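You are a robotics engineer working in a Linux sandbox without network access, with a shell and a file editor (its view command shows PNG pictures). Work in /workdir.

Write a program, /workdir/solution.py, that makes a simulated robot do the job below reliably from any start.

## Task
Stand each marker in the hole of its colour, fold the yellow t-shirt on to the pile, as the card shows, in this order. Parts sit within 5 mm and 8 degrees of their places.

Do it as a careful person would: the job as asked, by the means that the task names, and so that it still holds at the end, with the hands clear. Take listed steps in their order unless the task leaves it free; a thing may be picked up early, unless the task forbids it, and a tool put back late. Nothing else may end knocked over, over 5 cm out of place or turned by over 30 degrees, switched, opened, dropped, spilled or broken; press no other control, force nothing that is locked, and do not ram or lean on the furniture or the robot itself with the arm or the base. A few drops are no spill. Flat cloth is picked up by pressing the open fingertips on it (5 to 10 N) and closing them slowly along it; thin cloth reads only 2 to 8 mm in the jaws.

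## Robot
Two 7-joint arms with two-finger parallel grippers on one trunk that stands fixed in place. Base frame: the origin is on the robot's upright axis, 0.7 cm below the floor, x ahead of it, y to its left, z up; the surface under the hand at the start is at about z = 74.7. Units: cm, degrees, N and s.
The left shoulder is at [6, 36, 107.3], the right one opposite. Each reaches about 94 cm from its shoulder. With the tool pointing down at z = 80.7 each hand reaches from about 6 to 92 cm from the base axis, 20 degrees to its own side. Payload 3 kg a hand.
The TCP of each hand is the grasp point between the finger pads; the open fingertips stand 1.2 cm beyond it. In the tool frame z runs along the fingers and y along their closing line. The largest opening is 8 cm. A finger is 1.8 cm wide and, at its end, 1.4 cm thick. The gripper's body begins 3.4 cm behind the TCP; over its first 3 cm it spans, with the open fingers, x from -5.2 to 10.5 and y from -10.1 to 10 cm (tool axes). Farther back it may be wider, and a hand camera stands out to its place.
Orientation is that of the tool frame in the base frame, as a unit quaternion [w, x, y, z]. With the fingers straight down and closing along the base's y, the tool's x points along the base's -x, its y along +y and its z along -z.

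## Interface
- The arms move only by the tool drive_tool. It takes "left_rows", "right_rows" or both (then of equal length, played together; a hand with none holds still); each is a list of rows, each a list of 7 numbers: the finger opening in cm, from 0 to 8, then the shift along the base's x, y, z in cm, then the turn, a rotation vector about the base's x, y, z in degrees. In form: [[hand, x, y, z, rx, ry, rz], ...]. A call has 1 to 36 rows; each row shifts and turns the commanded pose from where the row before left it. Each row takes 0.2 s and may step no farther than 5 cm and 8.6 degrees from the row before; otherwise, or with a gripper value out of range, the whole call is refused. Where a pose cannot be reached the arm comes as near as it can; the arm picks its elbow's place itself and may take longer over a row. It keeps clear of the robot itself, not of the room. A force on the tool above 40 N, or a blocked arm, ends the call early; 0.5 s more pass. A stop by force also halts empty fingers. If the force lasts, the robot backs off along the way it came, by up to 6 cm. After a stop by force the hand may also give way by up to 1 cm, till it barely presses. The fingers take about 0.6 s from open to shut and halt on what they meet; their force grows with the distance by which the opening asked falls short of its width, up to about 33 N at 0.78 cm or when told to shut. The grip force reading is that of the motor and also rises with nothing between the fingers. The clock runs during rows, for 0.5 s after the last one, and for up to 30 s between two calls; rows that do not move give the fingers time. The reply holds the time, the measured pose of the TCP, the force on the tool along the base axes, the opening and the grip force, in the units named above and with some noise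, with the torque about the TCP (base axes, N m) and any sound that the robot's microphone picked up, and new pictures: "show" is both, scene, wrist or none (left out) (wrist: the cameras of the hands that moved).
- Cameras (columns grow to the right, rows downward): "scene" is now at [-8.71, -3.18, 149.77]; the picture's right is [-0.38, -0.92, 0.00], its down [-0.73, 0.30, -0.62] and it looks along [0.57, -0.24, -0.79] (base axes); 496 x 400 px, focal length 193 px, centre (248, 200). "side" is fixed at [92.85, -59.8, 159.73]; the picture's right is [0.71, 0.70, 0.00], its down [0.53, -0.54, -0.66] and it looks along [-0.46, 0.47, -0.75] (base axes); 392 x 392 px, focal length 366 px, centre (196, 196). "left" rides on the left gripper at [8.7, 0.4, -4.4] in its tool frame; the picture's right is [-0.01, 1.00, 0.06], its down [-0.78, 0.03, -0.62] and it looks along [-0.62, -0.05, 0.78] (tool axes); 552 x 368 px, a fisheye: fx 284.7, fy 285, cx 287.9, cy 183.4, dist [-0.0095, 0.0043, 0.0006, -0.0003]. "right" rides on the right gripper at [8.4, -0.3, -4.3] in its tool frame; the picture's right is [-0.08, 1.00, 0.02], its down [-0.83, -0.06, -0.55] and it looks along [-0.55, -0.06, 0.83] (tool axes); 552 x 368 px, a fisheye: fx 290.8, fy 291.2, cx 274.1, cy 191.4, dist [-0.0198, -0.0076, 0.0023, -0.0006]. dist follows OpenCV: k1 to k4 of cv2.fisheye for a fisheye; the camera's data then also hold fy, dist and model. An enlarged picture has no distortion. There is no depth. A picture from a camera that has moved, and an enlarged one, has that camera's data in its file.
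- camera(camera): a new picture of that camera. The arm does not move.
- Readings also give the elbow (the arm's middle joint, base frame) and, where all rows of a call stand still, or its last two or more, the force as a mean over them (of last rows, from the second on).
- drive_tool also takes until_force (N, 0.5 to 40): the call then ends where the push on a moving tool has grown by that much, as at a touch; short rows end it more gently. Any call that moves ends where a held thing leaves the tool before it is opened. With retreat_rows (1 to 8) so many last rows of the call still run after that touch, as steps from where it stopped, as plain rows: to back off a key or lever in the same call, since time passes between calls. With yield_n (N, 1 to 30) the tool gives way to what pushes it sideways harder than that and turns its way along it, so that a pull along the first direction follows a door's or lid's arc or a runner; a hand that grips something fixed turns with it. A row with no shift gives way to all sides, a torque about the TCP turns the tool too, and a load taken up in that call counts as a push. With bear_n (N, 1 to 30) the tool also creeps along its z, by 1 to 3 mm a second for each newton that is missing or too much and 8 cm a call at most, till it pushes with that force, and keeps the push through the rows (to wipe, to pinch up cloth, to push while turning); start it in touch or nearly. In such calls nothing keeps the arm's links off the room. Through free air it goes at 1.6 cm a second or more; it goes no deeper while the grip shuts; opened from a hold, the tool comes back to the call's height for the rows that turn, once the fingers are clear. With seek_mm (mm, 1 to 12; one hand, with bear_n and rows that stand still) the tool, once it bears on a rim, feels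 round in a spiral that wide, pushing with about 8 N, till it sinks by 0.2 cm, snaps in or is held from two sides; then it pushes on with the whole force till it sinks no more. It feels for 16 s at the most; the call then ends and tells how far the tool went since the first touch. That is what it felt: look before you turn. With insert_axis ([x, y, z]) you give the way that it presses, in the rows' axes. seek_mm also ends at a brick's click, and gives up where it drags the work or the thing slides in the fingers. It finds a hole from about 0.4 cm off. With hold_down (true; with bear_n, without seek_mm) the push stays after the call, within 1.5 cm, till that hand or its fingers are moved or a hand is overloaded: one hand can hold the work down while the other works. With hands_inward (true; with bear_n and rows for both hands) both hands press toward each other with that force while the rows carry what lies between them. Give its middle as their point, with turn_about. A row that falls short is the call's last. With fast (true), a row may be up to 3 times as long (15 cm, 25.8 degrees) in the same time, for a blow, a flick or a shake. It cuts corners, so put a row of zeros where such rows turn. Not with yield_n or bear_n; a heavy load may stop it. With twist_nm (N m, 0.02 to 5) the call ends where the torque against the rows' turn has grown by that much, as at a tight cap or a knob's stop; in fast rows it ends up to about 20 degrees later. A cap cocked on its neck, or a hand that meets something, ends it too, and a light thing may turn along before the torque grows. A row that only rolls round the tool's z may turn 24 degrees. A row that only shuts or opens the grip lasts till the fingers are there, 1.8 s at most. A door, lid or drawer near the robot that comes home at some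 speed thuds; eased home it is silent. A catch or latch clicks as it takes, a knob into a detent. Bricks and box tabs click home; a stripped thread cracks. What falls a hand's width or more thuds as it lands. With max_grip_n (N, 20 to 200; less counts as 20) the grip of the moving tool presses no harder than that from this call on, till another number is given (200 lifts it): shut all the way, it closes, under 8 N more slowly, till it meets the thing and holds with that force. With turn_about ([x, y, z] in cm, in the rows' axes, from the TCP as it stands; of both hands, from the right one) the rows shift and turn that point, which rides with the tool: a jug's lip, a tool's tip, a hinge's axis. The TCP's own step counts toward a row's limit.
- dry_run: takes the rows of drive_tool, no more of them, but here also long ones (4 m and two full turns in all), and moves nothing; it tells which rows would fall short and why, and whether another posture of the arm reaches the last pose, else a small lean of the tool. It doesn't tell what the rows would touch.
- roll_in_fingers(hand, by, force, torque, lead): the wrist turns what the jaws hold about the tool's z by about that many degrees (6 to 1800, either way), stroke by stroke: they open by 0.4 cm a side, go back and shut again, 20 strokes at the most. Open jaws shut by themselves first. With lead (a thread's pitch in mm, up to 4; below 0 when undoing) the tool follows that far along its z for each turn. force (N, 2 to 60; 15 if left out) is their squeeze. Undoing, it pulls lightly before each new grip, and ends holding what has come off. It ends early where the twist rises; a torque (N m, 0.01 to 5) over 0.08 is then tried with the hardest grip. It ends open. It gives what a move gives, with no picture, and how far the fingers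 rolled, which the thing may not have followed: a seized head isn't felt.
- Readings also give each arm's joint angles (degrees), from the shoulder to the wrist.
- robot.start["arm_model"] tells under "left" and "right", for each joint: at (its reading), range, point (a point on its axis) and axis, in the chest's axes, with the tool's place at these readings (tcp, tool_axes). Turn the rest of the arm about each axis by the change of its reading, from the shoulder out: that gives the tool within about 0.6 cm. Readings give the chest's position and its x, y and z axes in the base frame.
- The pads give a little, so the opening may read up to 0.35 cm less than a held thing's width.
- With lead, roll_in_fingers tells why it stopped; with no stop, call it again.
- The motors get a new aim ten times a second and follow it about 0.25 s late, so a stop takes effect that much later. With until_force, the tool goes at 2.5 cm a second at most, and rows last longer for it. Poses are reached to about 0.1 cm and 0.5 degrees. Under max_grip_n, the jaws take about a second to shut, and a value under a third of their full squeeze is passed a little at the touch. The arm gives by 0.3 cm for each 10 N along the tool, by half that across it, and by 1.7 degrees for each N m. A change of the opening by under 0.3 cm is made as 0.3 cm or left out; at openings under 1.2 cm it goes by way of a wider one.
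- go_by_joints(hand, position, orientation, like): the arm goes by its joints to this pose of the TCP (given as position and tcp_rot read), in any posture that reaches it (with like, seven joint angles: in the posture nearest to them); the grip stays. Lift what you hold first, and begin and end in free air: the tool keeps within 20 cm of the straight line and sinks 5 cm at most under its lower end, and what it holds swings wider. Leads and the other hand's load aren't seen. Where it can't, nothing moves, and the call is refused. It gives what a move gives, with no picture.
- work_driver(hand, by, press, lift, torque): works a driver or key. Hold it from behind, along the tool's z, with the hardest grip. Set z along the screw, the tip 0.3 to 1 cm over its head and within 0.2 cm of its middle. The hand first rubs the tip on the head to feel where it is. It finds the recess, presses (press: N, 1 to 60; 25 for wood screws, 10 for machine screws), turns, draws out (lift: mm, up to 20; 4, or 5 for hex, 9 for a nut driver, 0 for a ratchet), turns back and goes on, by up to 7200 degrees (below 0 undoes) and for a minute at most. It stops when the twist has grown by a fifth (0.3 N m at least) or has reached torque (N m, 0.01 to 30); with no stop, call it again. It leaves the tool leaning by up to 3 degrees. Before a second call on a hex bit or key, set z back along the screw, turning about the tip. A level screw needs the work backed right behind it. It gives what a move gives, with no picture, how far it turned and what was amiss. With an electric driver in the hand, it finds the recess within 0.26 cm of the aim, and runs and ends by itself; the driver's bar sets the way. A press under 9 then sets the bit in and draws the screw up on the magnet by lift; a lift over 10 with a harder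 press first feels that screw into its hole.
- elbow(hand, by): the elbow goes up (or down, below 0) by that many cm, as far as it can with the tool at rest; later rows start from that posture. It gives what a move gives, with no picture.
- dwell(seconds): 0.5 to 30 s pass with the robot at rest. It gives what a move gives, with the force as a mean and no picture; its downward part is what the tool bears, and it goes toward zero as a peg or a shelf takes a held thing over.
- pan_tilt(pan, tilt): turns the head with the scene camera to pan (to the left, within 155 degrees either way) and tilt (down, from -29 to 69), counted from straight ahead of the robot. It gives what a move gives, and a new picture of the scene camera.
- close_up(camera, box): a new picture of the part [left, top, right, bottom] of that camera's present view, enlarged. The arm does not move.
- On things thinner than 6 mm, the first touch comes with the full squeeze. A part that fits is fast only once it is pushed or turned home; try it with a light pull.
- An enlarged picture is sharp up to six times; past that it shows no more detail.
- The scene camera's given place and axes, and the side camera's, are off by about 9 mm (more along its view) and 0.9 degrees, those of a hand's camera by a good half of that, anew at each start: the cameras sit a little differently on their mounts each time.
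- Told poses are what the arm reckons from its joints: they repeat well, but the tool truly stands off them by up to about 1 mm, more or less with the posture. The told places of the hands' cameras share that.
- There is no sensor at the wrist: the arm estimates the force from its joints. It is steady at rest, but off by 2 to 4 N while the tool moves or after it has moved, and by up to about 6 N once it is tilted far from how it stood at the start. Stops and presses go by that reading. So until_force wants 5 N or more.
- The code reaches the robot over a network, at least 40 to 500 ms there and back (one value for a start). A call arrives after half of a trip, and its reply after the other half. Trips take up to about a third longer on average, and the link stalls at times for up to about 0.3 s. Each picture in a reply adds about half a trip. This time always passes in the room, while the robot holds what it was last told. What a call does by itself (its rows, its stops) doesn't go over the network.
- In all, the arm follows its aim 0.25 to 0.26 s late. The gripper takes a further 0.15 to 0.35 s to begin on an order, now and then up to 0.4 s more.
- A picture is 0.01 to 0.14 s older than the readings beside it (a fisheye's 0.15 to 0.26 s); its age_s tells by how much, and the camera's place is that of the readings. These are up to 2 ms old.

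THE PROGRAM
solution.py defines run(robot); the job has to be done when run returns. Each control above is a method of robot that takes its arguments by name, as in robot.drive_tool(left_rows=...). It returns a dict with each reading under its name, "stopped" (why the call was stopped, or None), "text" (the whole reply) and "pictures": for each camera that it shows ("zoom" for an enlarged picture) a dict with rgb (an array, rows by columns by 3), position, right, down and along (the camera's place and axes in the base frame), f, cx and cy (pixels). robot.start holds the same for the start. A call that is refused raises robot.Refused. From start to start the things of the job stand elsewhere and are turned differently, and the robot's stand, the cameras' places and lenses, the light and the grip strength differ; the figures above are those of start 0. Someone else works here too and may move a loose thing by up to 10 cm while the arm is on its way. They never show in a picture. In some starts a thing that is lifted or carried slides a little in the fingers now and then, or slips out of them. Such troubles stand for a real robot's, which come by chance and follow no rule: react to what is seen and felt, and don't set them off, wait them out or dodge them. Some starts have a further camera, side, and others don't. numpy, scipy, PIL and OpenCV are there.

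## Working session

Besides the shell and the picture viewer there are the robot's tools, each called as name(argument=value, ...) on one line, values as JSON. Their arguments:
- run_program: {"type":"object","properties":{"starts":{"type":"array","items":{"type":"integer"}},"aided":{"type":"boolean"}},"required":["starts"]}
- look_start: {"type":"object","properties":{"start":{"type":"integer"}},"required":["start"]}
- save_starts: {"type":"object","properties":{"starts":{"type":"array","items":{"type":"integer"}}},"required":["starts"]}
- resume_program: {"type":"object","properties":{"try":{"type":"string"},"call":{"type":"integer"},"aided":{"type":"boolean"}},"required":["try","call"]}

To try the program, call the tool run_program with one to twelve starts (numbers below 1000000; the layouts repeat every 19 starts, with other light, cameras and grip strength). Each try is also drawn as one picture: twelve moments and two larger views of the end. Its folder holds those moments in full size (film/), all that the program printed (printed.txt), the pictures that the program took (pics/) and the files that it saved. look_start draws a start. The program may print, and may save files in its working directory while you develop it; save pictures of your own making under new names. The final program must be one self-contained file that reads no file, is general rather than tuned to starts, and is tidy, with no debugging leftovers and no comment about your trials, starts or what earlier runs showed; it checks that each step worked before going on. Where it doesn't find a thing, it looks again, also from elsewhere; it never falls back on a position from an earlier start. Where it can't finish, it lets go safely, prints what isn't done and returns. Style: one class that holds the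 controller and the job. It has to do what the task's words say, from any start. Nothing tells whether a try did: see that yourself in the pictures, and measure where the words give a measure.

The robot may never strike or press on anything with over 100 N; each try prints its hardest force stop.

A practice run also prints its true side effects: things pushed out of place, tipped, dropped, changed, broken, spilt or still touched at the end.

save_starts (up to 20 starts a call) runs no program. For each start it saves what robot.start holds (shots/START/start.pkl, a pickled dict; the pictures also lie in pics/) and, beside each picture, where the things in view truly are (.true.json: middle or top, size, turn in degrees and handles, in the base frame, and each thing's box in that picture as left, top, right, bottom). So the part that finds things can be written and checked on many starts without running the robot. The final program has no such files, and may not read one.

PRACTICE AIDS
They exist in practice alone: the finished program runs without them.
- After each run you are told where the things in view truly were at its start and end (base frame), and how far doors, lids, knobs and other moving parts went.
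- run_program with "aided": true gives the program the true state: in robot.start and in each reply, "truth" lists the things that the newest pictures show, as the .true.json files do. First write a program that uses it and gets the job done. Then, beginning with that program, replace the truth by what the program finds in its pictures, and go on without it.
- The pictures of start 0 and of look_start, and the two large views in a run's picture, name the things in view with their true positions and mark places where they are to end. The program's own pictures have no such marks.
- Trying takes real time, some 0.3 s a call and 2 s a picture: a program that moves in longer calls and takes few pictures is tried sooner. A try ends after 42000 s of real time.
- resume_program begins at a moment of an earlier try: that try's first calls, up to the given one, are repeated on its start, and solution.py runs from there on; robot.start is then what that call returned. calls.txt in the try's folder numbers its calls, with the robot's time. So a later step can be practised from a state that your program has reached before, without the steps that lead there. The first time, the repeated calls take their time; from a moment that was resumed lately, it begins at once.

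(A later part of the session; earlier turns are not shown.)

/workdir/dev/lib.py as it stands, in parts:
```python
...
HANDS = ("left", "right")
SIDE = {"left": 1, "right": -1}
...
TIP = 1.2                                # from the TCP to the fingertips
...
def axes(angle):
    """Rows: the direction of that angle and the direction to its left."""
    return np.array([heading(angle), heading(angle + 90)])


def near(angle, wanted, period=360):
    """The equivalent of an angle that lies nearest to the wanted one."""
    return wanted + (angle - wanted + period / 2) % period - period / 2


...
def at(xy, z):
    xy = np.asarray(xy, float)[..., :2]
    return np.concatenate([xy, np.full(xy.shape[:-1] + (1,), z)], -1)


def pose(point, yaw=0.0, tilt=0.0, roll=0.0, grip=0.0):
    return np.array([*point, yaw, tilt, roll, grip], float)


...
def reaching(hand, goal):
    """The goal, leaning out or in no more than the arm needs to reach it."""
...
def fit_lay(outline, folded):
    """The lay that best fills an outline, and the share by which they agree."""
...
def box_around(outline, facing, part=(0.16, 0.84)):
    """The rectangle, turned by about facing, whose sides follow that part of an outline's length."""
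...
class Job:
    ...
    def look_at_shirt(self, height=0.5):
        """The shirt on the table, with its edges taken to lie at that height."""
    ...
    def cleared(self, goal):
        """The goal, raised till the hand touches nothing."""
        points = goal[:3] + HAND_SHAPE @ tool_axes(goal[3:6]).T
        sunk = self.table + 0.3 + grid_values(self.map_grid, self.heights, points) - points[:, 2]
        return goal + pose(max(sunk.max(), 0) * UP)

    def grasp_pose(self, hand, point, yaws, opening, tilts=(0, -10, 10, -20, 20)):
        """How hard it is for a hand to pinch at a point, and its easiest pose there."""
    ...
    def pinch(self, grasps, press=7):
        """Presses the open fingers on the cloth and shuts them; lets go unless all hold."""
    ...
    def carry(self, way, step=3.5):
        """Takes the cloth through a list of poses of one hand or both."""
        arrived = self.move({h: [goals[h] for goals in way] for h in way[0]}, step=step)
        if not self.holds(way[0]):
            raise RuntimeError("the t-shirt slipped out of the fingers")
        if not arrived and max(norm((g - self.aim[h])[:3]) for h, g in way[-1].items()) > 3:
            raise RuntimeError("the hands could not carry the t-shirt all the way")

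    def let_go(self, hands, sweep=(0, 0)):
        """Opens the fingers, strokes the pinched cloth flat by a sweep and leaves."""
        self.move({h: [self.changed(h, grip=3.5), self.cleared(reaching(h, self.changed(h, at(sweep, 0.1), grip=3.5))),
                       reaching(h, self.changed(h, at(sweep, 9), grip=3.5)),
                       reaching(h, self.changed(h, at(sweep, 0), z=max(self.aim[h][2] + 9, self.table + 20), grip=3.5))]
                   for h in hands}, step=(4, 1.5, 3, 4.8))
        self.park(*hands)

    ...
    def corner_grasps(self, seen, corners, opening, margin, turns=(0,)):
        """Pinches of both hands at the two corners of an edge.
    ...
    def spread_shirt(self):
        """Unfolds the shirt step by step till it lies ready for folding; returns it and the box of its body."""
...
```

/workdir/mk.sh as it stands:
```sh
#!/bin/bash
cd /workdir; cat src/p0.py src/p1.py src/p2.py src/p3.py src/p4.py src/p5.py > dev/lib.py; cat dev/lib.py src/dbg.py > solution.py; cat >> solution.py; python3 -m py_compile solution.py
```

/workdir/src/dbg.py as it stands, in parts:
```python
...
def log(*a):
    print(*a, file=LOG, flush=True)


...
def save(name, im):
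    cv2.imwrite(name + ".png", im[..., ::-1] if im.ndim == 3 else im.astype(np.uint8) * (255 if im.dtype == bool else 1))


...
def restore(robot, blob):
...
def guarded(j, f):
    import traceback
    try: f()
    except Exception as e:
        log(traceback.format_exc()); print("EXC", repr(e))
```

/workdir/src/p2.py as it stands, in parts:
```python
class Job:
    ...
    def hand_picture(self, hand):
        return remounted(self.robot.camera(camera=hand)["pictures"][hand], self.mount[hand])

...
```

```bash
cd /workdir && cat src/p3.py; cat blob.py vs.py vb.py ml.sh lg.sh tx.sh dev/ed.py dev/util.py
```

```text
    # ------------------------------------------------------------- markers

    def rings_in(self, cam, z, colours=COLOURS):
        """The middles of the coloured rings that a picture shows at the height z."""
        grid = level_plane(self.board_spot + [6, 0], z, (22, 22), 0.1)
        image = sample(cam, grid)
        radius = np.hypot(*np.mgrid[-24:25, -24:25]) * 0.1
        ring, hole, rim = (1.0 < radius) & (radius < 1.4), radius < 0.65, (1.95 < radius) & (radius < 2.4)
        kernel = ring / ring.sum() - hole / hole.sum() - rim / rim.sum()
        rings = {}
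        for colour in colours:
            mask = colour_mask(image, colour)
            score = cv2.filter2D(mask.astype(np.float32), -1, kernel)
            if score.max() > 0.4:
                mask &= norm(grid - grid.reshape(-1, 3)[score.argmax()]) < 2.2
                moments = cv2.moments(cv2.convexHull(np.argwhere(blobs(mask)[0]).astype(np.int32)))
                rings[colour] = grid_points(grid, np.array([moments["m01"], moments["m10"]]) / moments["m00"])
        return rings

    def find_holes(self):
        """Places the stand's holes from the survey's pictures."""
        cams = self.views["right"] + [self.head_picture_of(at(self.board_spot, self.table + 2), 21)]
        rings = [self.rings_in(cam, self.table + 4.8) for cam in cams]
        seen = np.array([[c in found for c in COLOURS] for found in rings], float)
        if seen.sum(0).min() < 2:
            raise RuntimeError("the stand's holes are not to be seen")
        pixels = [project(cam, [found.get(c, UP) for c in COLOURS]) for cam, found in zip(cams, rings)]
        holes, _ = triangulate(cams, pixels, seen)
        holes[:, 2] = np.clip(holes[:, 2].mean(), self.table + 4.2, self.table + 5.4)
        self.holes = dict(zip(COLOURS, holes))

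    def stands(self, cam, colour):
        """Whether the marker is seen upright in its hole."""
        hole = self.holes[colour]
        sideways = unit(np.cross(UP, hole - cam["position"]))
        mask = colour_mask(sample(cam, plane(hole + 5 * UP, UP, sideways, (2, 1.6), 0.1)), colour)
        return np.mean((mask.sum(1) > 3) & (mask.sum(1) < 23)) > 0.9

    def marker_in(self, cam, colour, centre, half):
        """The two ends of a marker that lies near centre, or None."""
        grid = level_plane(centre, self.table + 1.2, (half, half), max(0.08, half / 250))
        mask = colour_mask(sample(cam, grid), colour)
        hole = self.holes[colour]
        return bar_of(grid, mask & (norm(to_height(cam, grid, hole[2]) - hole) > 2.1))

    def look_at_stand(self):
        """Follows the stand if it has moved; returns the colours that do not stand in it, from left to right."""
        cam = self.head_picture_of(np.mean(list(self.holes.values()), 0), 18)
        for colour, ring in self.rings_in(cam, self.holes["red"][2]).items():
            if norm(ring - self.holes[colour]) > 0.3 and not self.stands(cam, colour):
                self.holes[colour] = ring
        return sorted((c for c in COLOURS if not self.stands(cam, c)), key=lambda c: -self.holes[c][1])

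    def look_at_markers(self):
        """Returns the ends of the markers that do not stand yet (None if not found)."""
        self.park("right")
        lying = dict.fromkeys(self.look_at_stand())
        for half in (32, 55):
            if any(ends is None for ends in lying.values()):
                cam = self.head_picture_of(at(self.board_spot, self.table), half)
                for colour in [c for c in lying if lying[c] is None]:
                    lying[colour] = self.marker_in(cam, colour, self.board_spot, half)
        for shift, yaw in (((14, 0), 150), ((-8, -8), 0), ((0, 16), 60), ((0, -24), 60)):
            if any(ends is None for ends in lying.values()):
                spot = at(self.board_spot + shift, self.table)
                self.travel({"right": self.viewpoint(spot, 38, yaw, 20)}, rest=3)
                cam = self.hand_picture("right")
                for colour in [c for c in lying if lying[c] is None]:
                    lying[colour] = self.marker_in(cam, colour, spot, 28)
        return lying

    def handy(self, ends, others):
        """Whether the leaning hand has the room and the reach to take this marker near its cap."""
        yaw = bearing(ends[1] - ends[0])
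        grasp = ends[1, :2] - 2.3 * heading(yaw)
        along, across = ((np.array(list(self.holes.values()))[:, :2] - grasp) @ axes(yaw).T).T
        stretch = stretch_of("right", at(grasp, self.table + 12), tool_axes([yaw, MARKER_TILT, 0])[:, 2])
        return (not np.any((along > -15) & (along < 20) & (np.abs(across) < 13.8))
                and abs(yaw) < 125 and 26 < stretch < 67 and self.leeway(grasp, others) > 3.9)

    def leeway(self, point, others):
        return min([norm(np.linspace(*ends, 25)[:, :2] - point).min() for ends in others] + [50])

    def take_marker(self, colour, ends, tilt, others):
        """Takes a lying marker: near its cap if the hand leans, else near its middle.

        Returns its ends as they lay, or None if it is not in the hand.
        """
        grasp = None
        for _ in range(5):
            cap = unit((ends[1] - ends[0])[:2])
            if tilt:
                point, yaw = ends[1, :2] - 2.0 * cap, bearing(cap)
            else:
                points = [ends.mean(0)[:2] + s * cap for s in (0, 1, -1, 2, -2)]
                point = max(points, key=lambda p: min(self.leeway(p, others), 3.8))
                yaw = near(bearing(cap), 10 if grasp is None else grasp[3], 180)
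            raised = grid_values(self.map_grid, self.board, point + box_points((-1.5, 1.5), (-1.5, 1.5)))
            floor = self.table + 0.6 * (raised.max() > 0.5)
            new = pose(at(point, floor + (1.55 if tilt else 1.4)), yaw, tilt, grip=2.6)
            if grasp is not None and norm(new[:2] - grasp[:2]) < 1.0 and abs(new[3] - grasp[3]) < 8:
                break
            hover = new + pose(at(-(2.0 if tilt else -2.0) * heading(yaw), 9), grip=5.4)
            if not self.travel({"right": hover}, rest=2):
                return None
            grasp = new
            cam = self.hand_picture("right")
            ends = self.marker_in(cam, colour, ends.mean(0), 16)
            if ends is None:
                return None
            ends = to_height(cam, ends, floor + 0.75)
        else:
            return None
        above = new + pose(2.6 * UP)
        self.move({"right": self.changed("right", grip=new[6])}, rest=2)
        if self.move({"right": [new + pose(6 * UP), above]}, step=2.5, rest=1) and self.trim({"right": above}):
            if not self.move({"right": new}, step=0.4, until_force=8):
                self.move({"right": self.changed("right", 0.15 * UP)})
        if self.aim["right"][2] > new[2] + 0.65:
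            return None
        self.move({"right": self.changed("right", grip=0)}, step=0.4, rest=3)
        self.taken_at = self.aim["right"].copy()
        if 1.0 < self.gap("right") < 2.0:
            self.move({"right": self.changed("right", 3 * UP)}, step=1.5)
        if 1.0 < self.gap("right") < 2.0:
            return ends
        self.move({"right": [self.changed("right", grip=2.8), self.changed("right", 5 * UP, grip=2.8)]}, step=1)
        return None

    def free_place(self, others):
        """Where on the bare table a marker would lie handy: its middle and its way."""
        grid = self.map_grid
        bare = signed_distance(self.bare, 0.4)
        low = signed_distance(morph(self.bare | (self.board > 0), cv2.MORPH_CLOSE, 4)
                              | (grid[..., 0] < 36), 0.4)
        spots = box_points((38, 66), (self.board_spot[1] - 40, self.board_spot[1] + 25), 1.5)
        for spot in spots[np.argsort(norm(spots - self.board_spot + [4, 10]))]:
            for way in (0, -30, 30, -60, 60, -90):
                frame = axes(way)
                ends = spot + np.outer([-6, 6], frame[0])
                if (grid_values(grid, bare, np.linspace(*ends, 7)).min() > 3.5
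                        and grid_values(grid, low, spot + box_points((2, 13), (-11, 11), 2) @ frame).min() > 0
                        and min(self.leeway(p, others) for p in np.linspace(*ends, 7)) > 4.8
                        and all(self.handy(ends + slack, others) for slack in box_points((-1, 1), (-1, 1), 3))):
                    return spot, way
        raise RuntimeError("there is no free place to lay a marker down")

    def shift_marker(self, colour, ends, others):
        """Lays a marker where the leaning hand can take it."""
        spot, way = self.free_place(others)
        ends = self.take_marker(colour, ends, 0, others)
        if ends is None:
            return
        cap = unit((ends[1] - ends[0])[:2])
        point = spot + heading(way) * ((self.taken_at[:2] - ends.mean(0)[:2]) @ cap)
        yaw = near(self.taken_at[3] + way - bearing(cap), bearing(point - [6, -36]) + 45)
        away = -4 * heading(self.stand_angle()) if self.leeway(self.taken_at[:2], [self.row()]) < 9 else (0, 0)
        height = self.table + (17 if self.standing else 8.5)
        down = pose(at(point, self.table + 1.5), yaw)
        if self.move({"right": [self.changed("right", z=height), self.changed("right", at(away, 0), z=height),
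                                pose(at(point, height), yaw), down + pose(UP)]}, step=3):
            self.move({"right": down}, step=0.4, until_force=8)
        self.move({"right": self.changed("right", grip=3)}, step=0.7, rest=2)

    def row(self):
        holes = sorted(self.holes.values(), key=lambda hole: hole[1])
        return np.array([holes[0], holes[-1]])

    def stand_angle(self):
        return bearing(self.row()[1] - self.row()[0]) - 90

    def marker_in_hand(self, colour):
        """The held marker's foot and its upward axis, in the tool frame."""
        hand = self.measured("right")
        tool = tool_axes(hand[3:6])
        cam = self.head_picture_of(hand[:3] - 4 * UP, 11)
        upward = unit(UP - tool[2, 1] * tool[:, 1])
        grid = plane(hand[:3] - 7.5 * upward, upward, np.cross(upward, tool[:, 1]), (5.5, 7), 0.06)
        parts = [grid[b] for b in blobs(colour_mask(sample(cam, grid), colour), 300)[:3]]
        if not parts:
            return None
        points = np.concatenate(parts)
        middle = points.mean(0)
        axis = np.linalg.svd(points - middle, full_matrices=False)[2][0]
        axis *= np.sign(axis[2])
        low, high = np.percentile((points - middle) @ axis, [0.2, 99.8])
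        shaft = points[np.abs((points - middle) @ axis - (low + high) / 2) < (high - low) / 2 - 1.0]
        if high - low < 5 or len(shaft) < 200:
            return None
        sideways = np.cross(axis, tool[:, 1])
        slope, offset = np.polyfit((shaft - middle) @ axis, (shaft - middle) @ sideways, 1)
        sight = unit(middle - cam["position"])
        low += 0.5 * abs(sight @ axis) / np.sqrt(1 - (sight @ axis) ** 2)
        foot = middle + low * axis + (offset + slope * low) * sideways
        return (foot - hand[:3]) @ tool, unit(axis + slope * sideways) @ tool

    def feel_into_hole(self, entry, depth):
        """Lowers the marker; where its foot meets the rim, tries again a little to each side."""
        offsets = [radius * heading(entry[3] + turn + half) for radius, turns in ((0.28, (0, 60, 120)), (0.55, (0, 30, 150, 90)))
                   for turn in turns for half in (0, 180)]
        for offset in [(0, 0)] + offsets:
            over = entry + pose(at(offset, 0.7))
            self.move({"right": [self.changed("right", z=over[2]), over]}, step=1.5, rest=1)
            if not self.trim({"right": over}, 0.09) or self.gap("right") < 0.9:
                return False
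            self.move({"right": entry + pose(at(offset, -depth))}, step=0.3, until_force=6)
            if entry[2] - self.measured("right")[2] > 0.9:
                return True
        return False

    def insert_marker(self, colour):
        """Turns the held marker upright, lowers it into its hole and lets go."""
        def shown(height):
            hole = self.holes[colour]
            return pose(hole + [3, -2.5, height], bearing(hole - shoulder("right")) + 95, MARKER_TILT - 90)

        for _ in range(2):
            self.move({"right": self.changed("right", z=max(self.aim["right"][2], self.table + 26))}, step=3.5, skips=0)
            if not self.unwind("right", shown(25)):
                self.move({"right": [self.changed("right", yaw=shown(25)[3]), shown(25)]}, step=3.5)
            self.look_at_stand()
            self.move({"right": [shown(22), shown(13.5)]}, step=3, rest=2)
            held = self.marker_in_hand(colour) if self.gap("right") > 0.9 else None
            if held is None:
                break
            (foot, axis), hole = held, self.holes[colour]
            tilt = float(np.clip(-np.degrees(np.arctan2(-axis[0], -axis[2])), -75, -30))
            for yaw in self.stand_angle() + np.arange(135, 80, -5):
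                tool = tool_axes([yaw, tilt, 0])
                if stretch_of("right", hole - tool @ foot, tool[:, 2]) < 68:
                    break
            if (tool @ axis)[2] < 0.995 or -(tool @ foot)[2] < 6.5:
                break
            entry = pose(hole - tool @ foot, yaw, tilt)
            self.move({"right": [entry + pose(3 * UP), entry + pose(UP)]}, step=1.5)
            lowest = entry[2] + (HAND_SHAPE @ tool[2]).min()
            if self.feel_into_hole(entry, min(2.8, lowest - self.table - 1.3)):
                self.move({"right": self.changed("right", grip=3.0)}, step=0.5, rest=3)
                back = at(-2.2 * heading(yaw), 1.5)
                self.move({"right": [self.changed("right", back), self.changed("right", back + 14 * UP)]}, step=2.5)
                return
        self.lay_marker_down()

    def lay_marker_down(self):
        """Puts a marker that did not go in back on the table."""
        if self.gap("right") > 0.9:
            spot, way = self.free_place(self.lying_about)
            down = pose(at(spot + 4 * heading(way), self.table + 1.6), way, MARKER_TILT)
            self.travel({"right": down + pose(6 * UP)}, clear=24)
            self.move({"right": down}, step=0.5, until_force=6)
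        self.move({"right": self.changed("right", grip=3)}, step=0.7, rest=2)

    def stand_markers(self):
        """Fills the holes from left to right; the hand then never meets a standing marker."""
        self.find_holes()
        for _ in range(14):
            lying = self.look_at_markers()
            self.standing = len(COLOURS) - len(lying)
            found = {c: ends for c, ends in lying.items() if ends is not None}
            if not found:
                break
            others = {c: [ends for k, ends in found.items() if k != c] for c in found}
            awkward = [c for c in found if not self.handy(found[c], [])]
            colour = min(awkward, key=lambda c: self.leeway(found[c].mean(0)[:2], [self.row()]),
                         default=next(iter(found)))
            self.lying_about = others[colour]
            if not self.handy(found[colour], others[colour]):
                self.shift_marker(colour, found[colour], others[colour])
            elif self.take_marker(colour, found[colour], MARKER_TILT, others[colour]) is not None:
                self.insert_marker(colour)
        else:
            lying = self.look_at_markers()
        return [f"the {colour} marker does not stand in its hole" for colour in lying]
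import sys,pickle,zlib,base64,glob
sys.path.insert(0,'/workdir/dev')
from util import load
d=pickle.load(open(sys.argv[1],'rb'))
d.pop('views',None)
if 'side' not in d:
    try: d['side']=load(sys.argv[1].rsplit('/',1)[0]+'/pics/000_side')
    except Exception: pass
print('BLOB=',repr(base64.b85encode(zlib.compress(pickle.dumps(d))).decode()))
import sys,glob
sys.path.insert(0,'/workdir/dev')
from util import *
# vs.py scale ncol pattern...
sc=float(sys.argv[1]); n=int(sys.argv[2]); fs=sys.argv[3:]
def get(f):
    im=np.array(Image.open(f).convert('RGB'))
    if im.shape[0]==380 and 'top' not in f: c=im.shape[1]//2; im=im[45:345,c-150:c+150]
    elif im.shape[1]==380: im=cv2.resize(im,None,fx=300/380,fy=300/380,interpolation=cv2.INTER_AREA)
    return cv2.resize(im,None,fx=sc,fy=sc,interpolation=cv2.INTER_AREA if sc<1 else cv2.INTER_CUBIC)
sheet([get(f) for f in fs],n,labels=[f.split('/')[1].split('_',1)[1].replace('start','s')+' '+f.split('/')[-1][1:-4].replace('spread_','').replace('fold_','') for f in fs])
# vb.py res ncol run... : the folding stages in the body's frame
import sys; sys.path.insert(0,'/workdir/dev')
from util import *; from lib import *; import re
res=float(sys.argv[1]); ims=[];L=[]; per=int(sys.argv[2])
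for r in sys.argv[3:]:
    j=job_of(r); P=pics(r); n=0; seen=[]; body=None; want=False
    for l in open(r+'/log.txt'):
        if l[0]=='#': n=int(l.split()[0][1:])
        elif l.startswith('seen'):
            tag=l.split()[1]; t=eval(l[l.index('{'):]) if '{' in l else None
            if tag.startswith('spread'): seen=[]; want=True
            seen.append((n,tag,t))
        elif l.startswith('box') and want: body=[float(x) for x in re.findall(r'-?[0-9.]+',l)]; want=False
    if not body: continue
    for k,(n,tag,t) in enumerate((seen+[(0,0,0)]*9)[:per]):
        g=level_plane(body[:2],j.table+.8,(25,22 if k<2 else 15),res,body[2])
        if not n: ims.append(np.zeros(g.shape,np.uint8)); continue
        im=sample(remounted(load(P[n]),j.mount['scene']),g); im=np.clip(im*(115/im.mean()),0,255).astype(np.uint8); w=im.shape[1]
        for y in (-9.15,0,9.15): im[::4,int(w/2-y/res)]=(255,0,0)
        for i,c in enumerate(t['own_corners']+[t['neck']] if t else []): cv2.circle(im,grid_pixels(g,np.array(c)).round().astype(int).tolist(),2,[(255,0,0),(255,0,0),(0,0,255),(0,0,255),(0,255,0)][i],-1)
        cv2.putText(im,f"{r.split('start')[1]} {n}",(2,12),0,.42,(255,255,255),1); ims.append(im)
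rows=[np.hstack(ims[i:i+per]) for i in range(0,len(ims),per)]; sheet(rows,max(1,2000//rows[0].shape[1]))
#!/bin/bash
grep -E "^#" $1/log.txt | sed -n $2,$3p | grep -v -E "close_up|camera " | sed -E 's/ t=[0-9.]* real=[0-9]*//; s/drive_tool //; s/<<lambda>//;s/<stand_markers//; s/ F\[[^]]*\]//g; s/stopped in row//; s/\((right|left) hand\): the force on the tool//; s/, /,/g' | if [ -z "$4" ]; then sed -E 's/ q\[[^]]*\]//g'; else cat; fi | cut -c1-190
#!/bin/bash
grep -v -E "close_up|camera " $1/log.txt | sed -E "s/ q\[[^]]*\]//g;s/<<module>//;s/<_run_code//;s/drive_tool //;s/'name': 'yellow t-shirt', 'centre.*'top_z'//" | cut -c1-${2:-210}
#!/bin/bash
for d in runs/$1_start*; do echo == $d; grep -B1 -E "TEXT|Traceback" $d/log.txt | grep -v -E "^--|Traceback" | sed -E 's/ F\[[^]]*\]//g;s/t=.*drive_tool//;s/out of reach, approached as far as the arm can: row [0-9]*//;s/ \| (left|right) joints allow.*//' | cut -c1-${3:-260} | tail -${2:-8}; done
import re
def sub(f,a,b):
    f='/workdir/src/'+f+'.py'; p=open(f).read(); assert p.count(a)==1,(f,a,p.count(a)); open(f,'w').write(p.replace(a,b))
def subdef(f,name,new):
    f='/workdir/src/'+f+'.py'; p=open(f).read(); m=re.search(r'^( *)def '+name+r'\(.*?(?=\n\n+\1(def |# -|[A-Z#])|\Z)',p,re.S|re.M); assert m,name
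    rest=p[m.end():]
    if not new: open(f,'w').write((p[:m.start()]+rest.lstrip('\n')).rstrip('\n')+'\n'); return
    open(f,'w').write(p[:m.start()]+new.strip('\n')+('\n' if not rest else '')+rest)
import json,glob,sys,os
import numpy as np, cv2
from PIL import Image
def load(f):
    f=f.replace('.png','')
    c=json.load(open(f+'.json'))
    for k in ('position','right','down','along','dist'):
        if k in c: c[k]=np.array(c[k],float)
    c['rgb']=np.array(Image.open(f+'.png').convert('RGB'))
    return c
def sheet(ims,n,out='/workdir/tmp/a.png',labels=None):
    ims=[np.dstack([i]*3) if i.ndim==2 else i for i in ims]
    h=max(i.shape[0] for i in ims);w=max(i.shape[1] for i in ims)
    M=np.zeros((h*((len(ims)+n-1)//n),w*min(n,len(ims)),3),np.uint8)
    for k,i in enumerate(ims):
        M[k//n*h:k//n*h+i.shape[0],k%n*w:k%n*w+i.shape[1]]=i
        if labels: cv2.putText(M,str(labels[k]),(k%n*w+2,k//n*h+12),0,.42,(255,255,255),1)
    Image.fromarray(M).save(out)
def offline(run):
    """Job after the survey, rebuilt from a run's pictures."""
    import lib,pickle
    from lib import at,remounted,HANDS
    fs=[f for f in sorted(glob.glob(run+'/pics/*.png')) if '/000_' not in f]
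    P=[load(f) for f in fs[:16]]
    j=lib.Job.__new__(lib.Job); j.mount={n:np.zeros(6) for n in HANDS+('scene',)}; j.table=74.2
    class R:
        def pan_tilt(s,**k): return {'pictures':{'scene':P.pop(0)}}
        def close_up(s,**k): return {'pictures':{'zoom':P.pop(0)}}
        def camera(s,camera): return {'pictures':{camera:P.pop(0)}}
    j.robot=R(); j.park=j.move=j.travel=j.feel_table=lambda *a,**k:True
    keep=P[2]
    j.survey(); P[:]=[keep]
    return j
def job_of(run):
    import lib,pickle
    j=lib.Job.__new__(lib.Job); j.__dict__.update(pickle.load(open(sorted(glob.glob(run+'/state_*.pkl'),key=os.path.getmtime)[0],'rb'))); return j
def draw_lay(im,g,lay,col):
    import lib
    for f in lib.flaps(lay): cv2.polylines(im,[np.round(lib.grid_pixels(g,f)).astype(np.int32)],True,col,1)
def pics(run):
    """call number -> picture file"""
    fs=sorted((f for f in glob.glob(run+'/pics/*.png') if '/000_' not in f),key=lambda f:int(os.path.basename(f).split('_')[0]))
    ns=[int(l.split()[0][1:]) for l in open(run+'/log.txt') if l[0]=='#' and l.split()[3] in ('close_up','camera','pan_tilt')]
    return dict(zip(ns,fs))
```

```bash
cd /workdir && ls runs/025_start47; ./ml.sh runs/025_start47 135 200
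```

```text
calls.txt
film
film.png
log.txt
pics
printed.txt
solution.py
state_114.pkl
state_118.pkl
state_126.pkl
state_134.pkl
state_142.pkl
state_154.pkl
state_165.pkl
state_171.pkl
state_175.pkl
v114_spread_shirt.png
v118_spread_by_far_ends.png
v126_spread_shirt.png
v130_hang.png
v134_spread_by_hem.png
v142_spread_shirt.png
v146_edge_left.png
v147_edge_right.png
v149_edge_left.png
v150_edge_right.png
v154_fold_side.png
v158_edge_left.png
v159_edge_right.png
v161_edge_left.png
v162_edge_right.png
v165_fold_side.png
v171_fold_shirt.png
v175_take_packet.png
v184_top.png
#135 travel<pinch<pinch l[40.55,3.62,74.93] gap2.76 r[66.64,5.18,74.49] gap2.83 
#136 pinch<pinch<spread_by_hem l[40.48,3.6,75.02] gap0.25 r[66.67,5.24,74.49] gap0.48 
#137 carry<hang_up<spread_by_hem l[56.98,5.54,118.72] gap0.23 r[56.85,-20.84,118.57] gap0.44 
#138 hang_up<spread_by_hem<spread_shirt l[56.97,6.74,118.74] gap0.23 r[56.9,-21.98,118.61] gap0.44 
#139 carry<lay_out<spread_by_hem l[55.62,14.38,75.67] gap0.23 r[76.89,-3.56,78.41] gap0.41 
#140 let_go<lay_out<spread_by_hem l[55.52,14.47,92.75] gap3.54 r[76.88,-3.66,92.62] gap3.52 
#141 travel<park<let_go l[30.01,48.09,119.61] gap8.0 r[29.91,-48.04,119.59] gap8.0 
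#143 travel<pinch<pinch l[57.65,16.11,74.74] gap2.67 r[35.88,-3.24,74.52] gap2.69 
#144 pinch<pinch<fold_side l[57.68,16.02,74.75] gap0.21 r[35.91,-3.23,74.55] gap0.18 
#145 carry<fold_side<fold_shirt l[64.28,11.0,75.3] gap0.21 r[51.19,-14.57,76.05] gap0.18 
#148 carry<fold_side<fold_shirt l[66.57,9.23,75.29] gap0.21 r[51.19,-14.6,76.05] gap0.18 
#151 carry<fold_side<fold_shirt l[68.89,7.53,75.24] gap0.21 r[51.19,-14.57,76.05] gap0.18 
#152 let_go<fold_side<fold_shirt l[70.11,6.69,92.7] gap3.5 r[52.38,-15.51,92.88] gap3.5 
#153 travel<park<let_go l[29.76,48.02,119.75] gap8.0 r[29.86,-48.08,119.88] gap8.0 
#155 travel<pinch<pinch l[78.56,-1.38,76.81] gap2.69 r[65.64,-26.96,74.59] gap2.69 
#156 pinch<pinch<fold_side l[79.39,-1.89,74.97] gap0.41 r[65.66,-26.87,74.59] gap0.48 
#157 carry<fold_side<fold_shirt l[70.94,4.59,75.21] gap0.21 r[51.46,-16.54,76.69] gap0.41 
#160 carry<fold_side<fold_shirt l[70.95,4.59,75.2] gap0.21 r[49.27,-14.85,76.78] gap0.41 
#163 let_go<fold_side<fold_shirt l[69.73,5.53,92.52] gap3.5 r[48.09,-13.9,92.68] gap3.52 
#164 travel<park<let_go l[29.95,48.05,119.35] gap8.0 r[30.0,-48.04,119.56] gap8.0 
#166 travel<pinch<pinch l[63.22,10.93,74.76] gap3.61 r[71.55,1.35,74.81] gap3.61 
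#167 pinch<pinch<fold_hem_up l[63.26,10.97,74.86] gap0.39 r[71.56,1.38,74.83] gap0.39 
#168 carry<fold_hem_up<fold_shirt l[37.96,-20.61,76.59] gap0.39 r[49.04,-26.5,76.7] gap0.39 
#169 let_go<fold_hem_up<fold_shirt l[36.05,-22.86,92.65] gap3.5 r[47.18,-28.85,92.72] gap3.47 
#170 travel<park<let_go l[29.71,47.96,119.62] gap8.0 r[29.94,-47.87,119.67] gap7.77 
#172 travel<from_above<look_at_pile l[69.6,28.52,105.04] gap8.0 
#174 travel<park<fold_shirt l[29.74,48.05,119.64] gap8.0 
#176 travel<pinch<pinch l[45.79,-8.82,75.17] gap4.3 r[58.98,-16.41,74.95] gap4.26 
#177 pinch<pinch<take_packet l[45.71,-8.75,75.34] gap0.81 r[58.96,-16.53,74.69] gap0.67 
#178 carry<take_packet<fold_shirt l[45.1,-11.7,103.77] gap0.74 r[51.83,-25.11,103.73] gap0.62 
#179 carry<lay_on_pile<fold_shirt l[61.74,37.42,83.7] gap0.71 r[57.76,22.2,83.65] gap0.46 
#180 carry<lay_on_pile<fold_shirt l[58.45,38.21,80.35] gap0.74 r[54.46,22.99,80.39] gap0.46 
#181 let_go<lay_on_pile<fold_shirt l[56.04,38.81,92.74] gap3.52 r[52.09,23.6,92.77] gap3.47 
#182 travel<park<let_go l[30.02,48.14,119.6] gap8.0 r[29.71,-47.96,119.53] gap7.77 
#183 travel<from_above<top l[69.89,28.75,105.02] gap8.0 
#185 travel<park<top l[30.02,48.18,119.61] gap8.0 
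```

```bash
cd /workdir && python3 vb.py 0.15 5 runs/025_start38 runs/025_start47 runs/025_start44 runs/025_start39 && python3 -c "
from PIL import Image; print(Image.open('tmp/a.png').size)"
```

```text
(1188, 1336)
```

View /workdir/tmp/a.png

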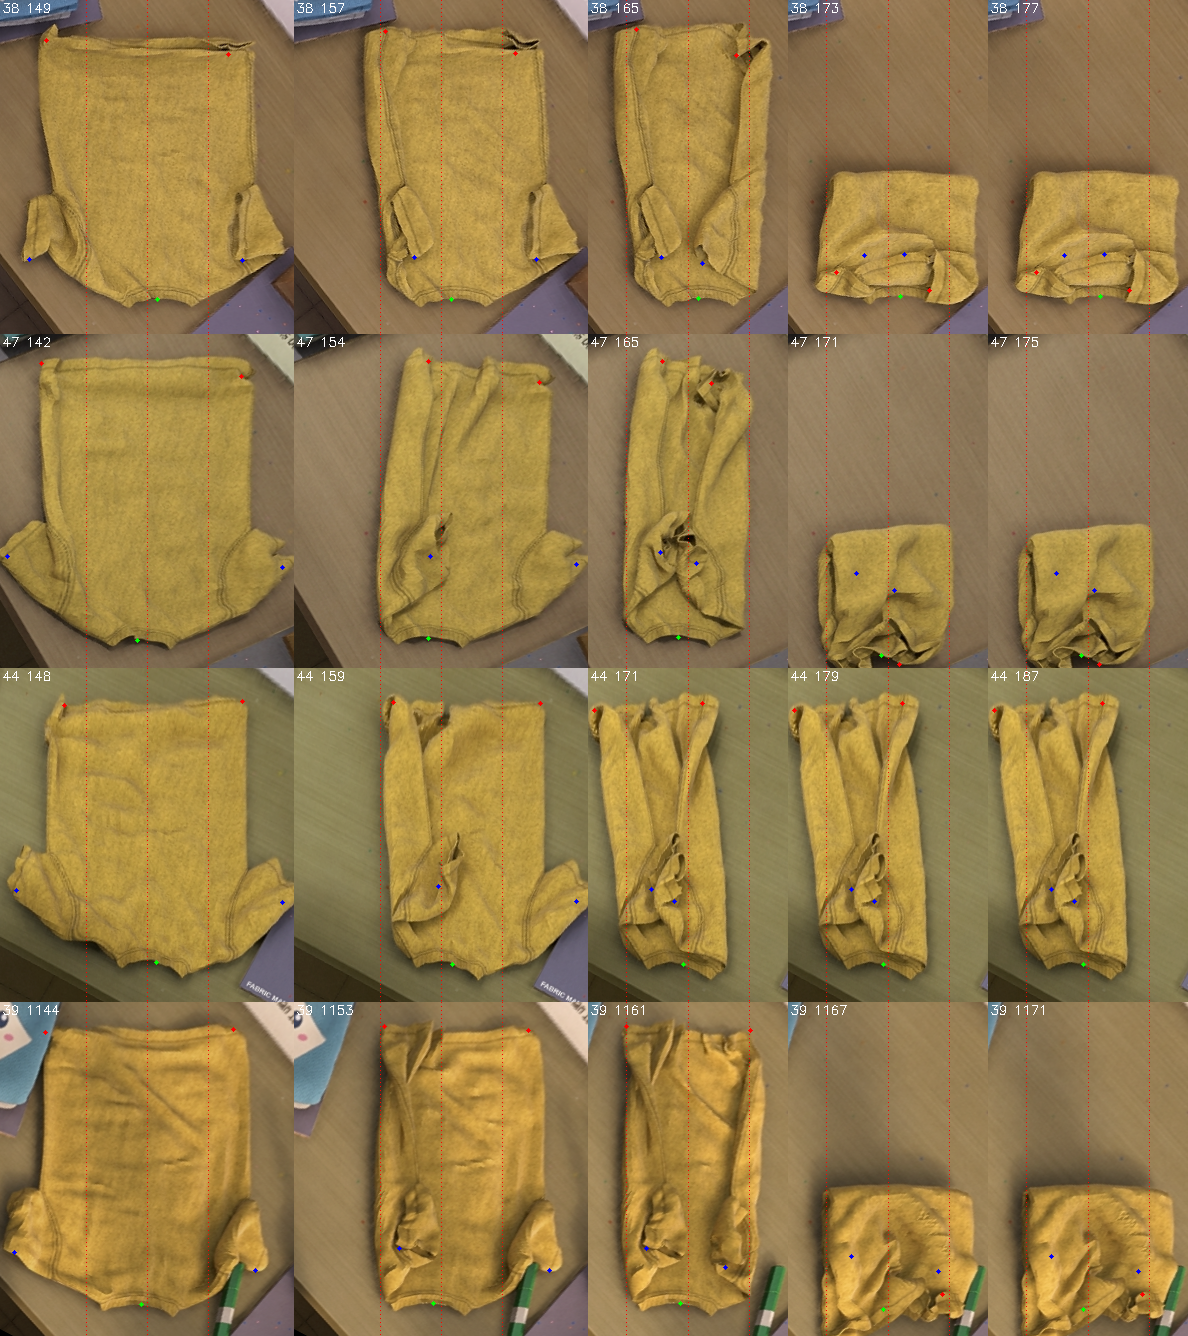

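```bash
cd /workdir && python3 blob.py runs/025_start38/state_149.pkl > dev/b38.py && python3 blob.py runs/025_start47/state_142.pkl > dev/b47.py && python3 blob.py runs/025_start44/state_148.pkl > dev/b44.py && cat > dev/x1.py <<'EOF'
def snap(j, tag, hands=("left",)):
    for h in hands:
        cam = j.hand_picture(h); save(f"v{j.robot.n:03d}_{tag}{h[0]}", cv2.resize(cam["rgb"], (380, 253), interpolation=cv2.INTER_AREA))

def xside(j, seen, body, side, inset, lean, low, comb, opening=3.0):
    frame = axes(body.angle) * [[1], [side]]
    local = (seen.outline - body.middle) @ frame.T
    scores = [seen.outline @ (way @ frame) for way in ([1, 1], [-0.8, 1])]
    corners = {h: seen.outline[score > score.max() - 0.3].mean(0) for h, score in zip(HANDS, scores)}
    grasps = j.corner_grasps(seen, corners, 2.7, 0.2, (0,))
    hem = np.median(local[(local[:, 0] > 10) & (local[:, 1] > 6) & (local[:, 1] < 13), 0]) - 2.2
    edge = local[np.abs(local[:, 0] - hem) < 0.9, 1].max()
    point = body.middle + [hem, edge - inset] @ frame
    grasps["left"] = j.grasp_pose("left", point, [body.angle - 180], opening, [0, -10, 12, -20, 24])[1]
    if not j.pinch(grasps): return j.look_at_shirt()
    snap(j, "pinched")
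    start = {h: (g[:2] - body.middle) @ frame.T for h, g in grasps.items()}
    line = {h: j.pile.width / 2 - 0.4 - 0.025 * start[h][0] for h in HANDS}
    end = {h: 2 * line[h] - start[h][1] + 1.5 for h in HANDS}
    log("start", start, "end", end)
    def held(outs, heights, lead):
        return {h: j.cleared(reaching(h, pose(at(body.middle + [start[h][0], outs[h]] @ frame, j.table + TIP + heights[h]), grasps[h][3], min(grasps[h][4], 0), lead * SIDE[h] * -side))) for h in HANDS}
    rise = {h: start[h][1] - end[h] - (1.5 if h == "left" else 6) for h in HANDS}
    j.carry([held({h: start[h][1] - 0.3 for h in HANDS}, {h: 1.5 for h in HANDS}, 0), held({h: start[h][1] - rise[h] + 0.5 for h in HANDS}, rise, 0)], step=3)
    snap(j, "top")
    j.carry([held(end, {"left": low, "right": low + 0.5}, lean)], step=2)
    snap(j, "end", HANDS)
    j.let_go(HANDS, -comb * frame[1])
    return j.look_at_shirt(0.8)

def run(robot):
    j = restore(robot, BLOB)
    def spread_x():
        seen = j.look_at_shirt(); lay, share = fit_lay(seen.outline, False)
        return seen, box_around(seen.outline, near(lay[2] + 180, 0), (0.52, 0.92))
    def go():
        seen, body = spread_x()
        seen = xside(j, seen, body, 1, 0.7, 30, 2.0, 3)
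        seen = xside(j, seen, body, -1, 0.7, 0, 2.5, 3)
    guarded(j, go)
EOF
cat dev/b38.py dev/x1.py | ./mk.sh; sed -n 145,152p runs/025_start38/calls.txt | cut -c1-150
```

```text
145 386.9 s drive_tool
146 394.6 s drive_tool
147 397.2 s drive_tool
148 402.4 s drive_tool
149 402.7 s close_up
150 409.4 s drive_tool
151 417.2 s drive_tool
152 419.4 s drive_tool
```

resume_program(try="025_start38", call=149, aided=true)

```text
start 38: the program ran to its end; ended at 444 s after 19 calls; force stops 0; side effects: none; picture: runs/027_start38/film.png
truly, at the start (base frame, cm): fabric marker middle [45.6, -42.6, 76.0], turned 12.0 degrees; fabric marker middle [52.1, -41.7, 76.0], turned 11.0 degrees; fabric marker middle [40.9, -42.6, 76.0], turned -3.0 degrees; yellow t-shirt middle [49.7, -5.0, 77.5], its own corners (two of the hem, then the upper outer ends) [[56.0, -6.2, 75.8], [54.6, 0.5, 74.8], [40.3, 3.1, 75.0], [59.5, -2.9, 74.8]], the middle of its top edge [50.0, -6.4, 74.9], 21% lying open; marker board middle [50.4, -41.3, 75.0], turned -82.0 degrees; marker stand middle [58.6, -40.1, 77.4], turned -82.0 degrees; folded t-shirt middle [45.6, 27.9, 78.2]
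truly, at the end (base frame, cm): fabric marker middle [58.0, -35.7, 82.0], turned -21.0 degrees; fabric marker middle [58.6, -40.1, 82.0], turned 8.0 degrees; fabric marker middle [41.6, -58.7, 75.4], turned 42.0 degrees; yellow t-shirt middle [34.0, 0.2, 75.8], its own corners (two of the hem, then the upper outer ends) [[26.8, -5.2, 75.1], [23.7, -11.4, 66.2], [27.1, -8.1, 74.8], [38.2, 16.4, 75.6]], the middle of its top edge [39.6, 6.9, 74.8], 37% lying open
```

```bash
cd /workdir; paste runs/025_start38/calls.txt runs/027_start38/calls.txt | awk 'NR%8==1 || NR>146' | head -30; ls runs | head -80 | tr '\n' ' '; cat runs/027_start38/printed.txt | head
```

```text
1 3.7 s drive_tool	1 3.7 s drive_tool
9 13.9 s camera	9 13.9 s camera
17 26.3 s drive_tool	17 26.3 s drive_tool
25 48.2 s drive_tool	25 48.2 s drive_tool
33 60.3 s drive_tool	33 60.3 s drive_tool
41 88.4 s close_up	41 88.4 s close_up
49 109.5 s drive_tool	49 109.5 s drive_tool
57 130.5 s camera	57 130.8 s camera
65 147.1 s close_up	65 147.4 s close_up
73 167.8 s drive_tool	73 168.3 s drive_tool
81 182.2 s drive_tool	81 182.7 s drive_tool
89 200.4 s drive_tool	89 200.9 s drive_tool
97 219.1 s camera	97 219.2 s camera
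105 234.2 s close_up	105 234.5 s close_up
113 255.8 s drive_tool	113 254.4 s drive_tool
121 279.7 s drive_tool	121 273.2 s drive_tool
129 313.8 s drive_tool	129 312.2 s drive_tool
137 346.8 s drive_tool	137 345.3 s drive_tool
145 386.9 s drive_tool	145 378.4 s drive_tool
147 397.2 s drive_tool	147 388.9 s drive_tool
148 402.4 s drive_tool	148 394.2 s drive_tool
149 402.7 s close_up	149 394.5 s close_up
150 409.4 s drive_tool	150 395.1 s close_up
151 417.2 s drive_tool	151 402.6 s drive_tool
152 419.4 s drive_tool	152 405.1 s drive_tool
153 419.7 s camera	153 406.8 s drive_tool
154 420.2 s camera	154 408.3 s drive_tool
155 423.9 s drive_tool	155 409.2 s drive_tool
156 428.8 s drive_tool	156 411.0 s drive_tool
157 429.1 s close_up	157 412.1 s drive_tool
002_start1 003_start0 004_start0 005_start11 005_start12 005_start15 005_start16 005_start17 005_start18 005_start20 005_start23 005_start3 005_start5 005_start8 005_start9 006_start11 006_start12 006_start15 006_start17 006_start20 006_start3 006_start5 006_start8 007_start16 007_start3 008_start11 008_start16 008_start3 008_start4 009_start0 009_start12 009_start13 009_start17 009_start3 009_start4 009_start6 009_start9 010_start17 011_start17 012_start17 013_start17 014_start17 015_start17 016_start17 017_start17 018_start17 019_start17 020_start17 021_start0 021_start1 021_start11 021_start12 021_start16 021_start2 021_start3 021_start4 021_start5 021_start6 021_start7 021_start8 022_start0 022_start1 022_start11 022_start12 022_start16 022_start2 022_start5 022_start6 023_start0 023_start1 023_start12 023_start16 023_start2 023_start5 024_start10 024_start12 024_start13 024_start14 024_start15 024_start16 
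```

```bash
cd /workdir && for d in runs/025_start*; do echo $d $(grep '^#' $d/log.txt | tail -1 | cut -d' ' -f1-3) $(stat -c %y $d/log.txt | cut -c12-19); done; python3 - <<'EOF'
p=open('dev/x1.py').read()
p=p.replace("        return seen, box_around(","        if share < 0.88: return j.spread_shirt()\n        return seen, box_around(")
open('dev/x1.py','w').write(p)
EOF
cat dev/b47.py dev/x1.py | ./mk.sh
```

```text
runs/025_start38 #187 t=531.7 real=2254 12:58:14
runs/025_start39 #1180 t=2207.9 real=6080 14:02:17
runs/025_start40 #182 t=470.9 real=2399 13:01:04
runs/025_start41 #127 t=277.8 real=728 12:33:48
runs/025_start42 #672 t=1465.8 real=3296 13:15:38
runs/025_start43 #257 t=717.2 real=3632 13:22:09
runs/025_start44 #198 t=471.3 real=1847 12:52:19
runs/025_start47 #185 t=480.1 real=2484 13:03:04
runs/025_start48 #164 t=455.4 real=2279 12:58:52
runs/025_start50 #750 t=1507.6 real=3029 13:10:54
runs/025_start53 #204 t=574.1 real=2309 12:59:41
runs/025_start55 #678 t=1148.4 real=1152 12:40:45
```

resume_program(try="025_start47", call=142, aided=true)

```text
start 47: the program ran to its end; ended at 390 s after 11 calls; force stops 0; side effects: tee is still touched; picture: runs/028_start47/film.png
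truly, at the start (base frame, cm): fabric marker middle [50.0, -42.1, 74.6], turned -20.0 degrees; fabric marker middle [55.1, -42.1, 74.6], turned -16.0 degrees; fabric marker middle [42.8, -40.5, 74.6], turned 3.0 degrees; yellow t-shirt middle [53.7, -5.3, 75.8], its own corners (two of the hem, then the upper outer ends) [[62.1, -8.0, 73.4], [56.7, -5.3, 73.4], [48.7, 6.6, 73.3], [57.3, -11.8, 73.3]], the middle of its top edge [44.4, -0.5, 73.8], 22% lying open; marker board middle [53.0, -42.5, 73.5], turned -101.0 degrees; marker stand middle [61.8, -44.2, 76.0], turned -101.0 degrees
truly, at the end (base frame, cm): fabric marker middle [62.6, -39.7, 80.8], turned -29.0 degrees; fabric marker middle [61.9, -44.2, 80.8], turned -27.0 degrees; fabric marker middle [60.8, -48.7, 80.8], turned -28.0 degrees; yellow t-shirt middle [55.9, -30.9, 76.6], its own corners (two of the hem, then the upper outer ends) [[43.5, -35.7, 75.7], [57.7, -29.4, 79.1], [54.2, -29.7, 73.3], [55.5, -37.3, 76.8]], the middle of its top edge [49.7, -26.5, 73.4], 20% lying open; marker board middle [53.0, -42.5, 73.5], turned -101.0 degrees; marker stand middle [61.8, -44.3, 76.0], turned -101.0 degrees; folded t-shirt middle [64.2, 28.4, 76.7]; shirt board middle [64.1, 28.8, 73.5], turned -105.0 degrees; folded t-shirt middle [64.6, 28.7, 74.8]
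EXC RuntimeError('the t-shirt slipped out of the fingers')
```

```bash
cd /workdir && for s in 40 41 48 50; do echo == $s; ./ml.sh runs/025_start$s 1 2000 | grep -v -E "park<|<park|top" | tail -9; done
```

```text
== 40
#168 travel<pinch<pinch l[56.55,15.05,75.12] gap3.59 
#169 pinch<pinch<spread_by_far_ends l[56.57,15.04,75.12] gap0.4 
#170 carry<spread_by_far_ends<spread_shirt l[43.84,22.15,93.28] gap0.33 
#172 travel<pinch<pinch r[55.31,-8.37,75.06] gap3.58 
#173 pinch<pinch<spread_by_far_ends r[55.44,-8.31,75.06] gap0.38 
#174 carry<hang_up<spread_ends l[51.77,20.08,111.26] gap0.33 r[51.68,-12.61,111.19] gap0.36 
#175 hang_up<spread_ends<spread_by_far_ends l[51.77,28.11,111.29] gap0.0 r[51.64,-20.61,111.2] gap0.36 STOP  18  changed by as much as was asked; the commanded pose now lies on the row's lin
#176 carry<lay_out<spread_ends l[35.39,25.43,76.59] gap0.0 r[35.4,-22.63,76.66] gap0.36 
#178 let_go<put_down<run r[35.41,-22.67,93.65] gap3.47 
== 41
#113 travel<pinch<pinch l[31.63,1.81,75.04] gap3.63 
#114 pinch<pinch<spread_by_far_ends l[31.63,1.74,74.97] gap0.57 
#115 carry<spread_by_far_ends<spread_shirt l[43.89,13.9,93.31] gap0.54 
#117 travel<pinch<pinch r[51.86,-14.29,74.95] gap3.66 
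#118 pinch<pinch<spread_by_far_ends r[51.88,-14.24,74.79] gap0.24 
#119 carry<hang_up<spread_ends l[51.82,10.17,111.26] gap0.54 r[51.73,-19.14,111.11] gap0.21 
#120 hang_up<spread_ends<spread_by_far_ends l[51.8,19.99,111.29] gap0.0 r[51.76,-28.88,111.16] gap0.21 STOP  20 (left hand): the held thing left the tool; the commanded pose is now the measu
#121 carry<lay_out<spread_ends l[36.31,21.06,76.47] gap0.0 r[36.26,-27.26,76.47] gap0.21 
#123 let_go<put_down<run r[36.35,-27.23,93.45] gap3.51 
== 48
#149 hang_up<spread_ends<spread_by_far_ends l[51.65,16.09,111.07] gap0.35 r[51.76,-34.8,111.21] gap0.35 STOP  19  changed by as much as was asked; the commanded pose now lies on the row's li
#150 carry<lay_out<spread_ends l[29.39,18.23,76.55] gap0.35 r[37.97,-31.44,76.46] gap0.35 
#151 let_go<lay_out<spread_ends l[29.25,18.24,93.45] gap3.55 r[37.96,-31.6,93.36] gap3.46 
#154 travel<pinch<pinch l[56.2,9.23,75.02] gap3.36 r[30.81,-13.76,75.14] gap3.39 
#155 pinch<pinch<spread_by_sleeves l[56.32,9.22,74.84] gap0.38 r[30.81,-13.78,75.1] gap0.45 
#156 carry<hang_up<spread_ends l[51.7,7.93,111.02] gap0.38 r[51.84,-26.55,111.26] gap0.42 
#157 hang_up<spread_ends<spread_by_sleeves l[51.68,11.18,110.96] gap0.38 r[51.78,-29.73,111.2] gap0.0 STOP  9  changed by as much as was asked; the commanded pose now lies on the row's line,
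#158 carry<lay_out<spread_ends l[30.08,13.2,76.44] gap0.38 r[37.03,-26.42,76.46] gap0.0 
#160 let_go<put_down<run l[30.09,13.16,93.39] gap3.49 
== 50
#736 travel<pinch<pinch l[62.75,9.68,76.17] gap3.59 
#737 pinch<pinch<spread_by_far_ends l[62.74,9.67,76.03] gap0.53 
#738 carry<spread_by_far_ends<spread_shirt l[44.26,3.96,93.62] gap0.46 
#740 travel<pinch<pinch r[54.22,-32.9,75.63] gap3.63 
#741 pinch<pinch<spread_by_far_ends r[54.26,-32.89,75.31] gap0.48 
#742 carry<hang_up<spread_ends l[52.15,4.64,111.55] gap0.46 r[52.2,-33.5,111.56] gap0.46 
#743 hang_up<spread_ends<spread_by_far_ends l[52.15,11.85,111.58] gap0.46 r[52.12,-40.75,111.49] gap0.3 STOP  16  changed by as much as was asked; the commanded pose now lies on the row's li
#744 carry<lay_out<spread_ends l[41.58,12.02,76.9] gap0.46 r[41.63,-39.86,76.96] gap0.0 
#746 let_go<put_down<run l[41.62,12.08,93.94] gap3.47 
```

```bash
cd /workdir && python3 vb.py 0.2 5 runs/025_start40 runs/025_start48 runs/025_start50 runs/025_start42 runs/025_start53 runs/025_start43
```

```text
(no output)
```

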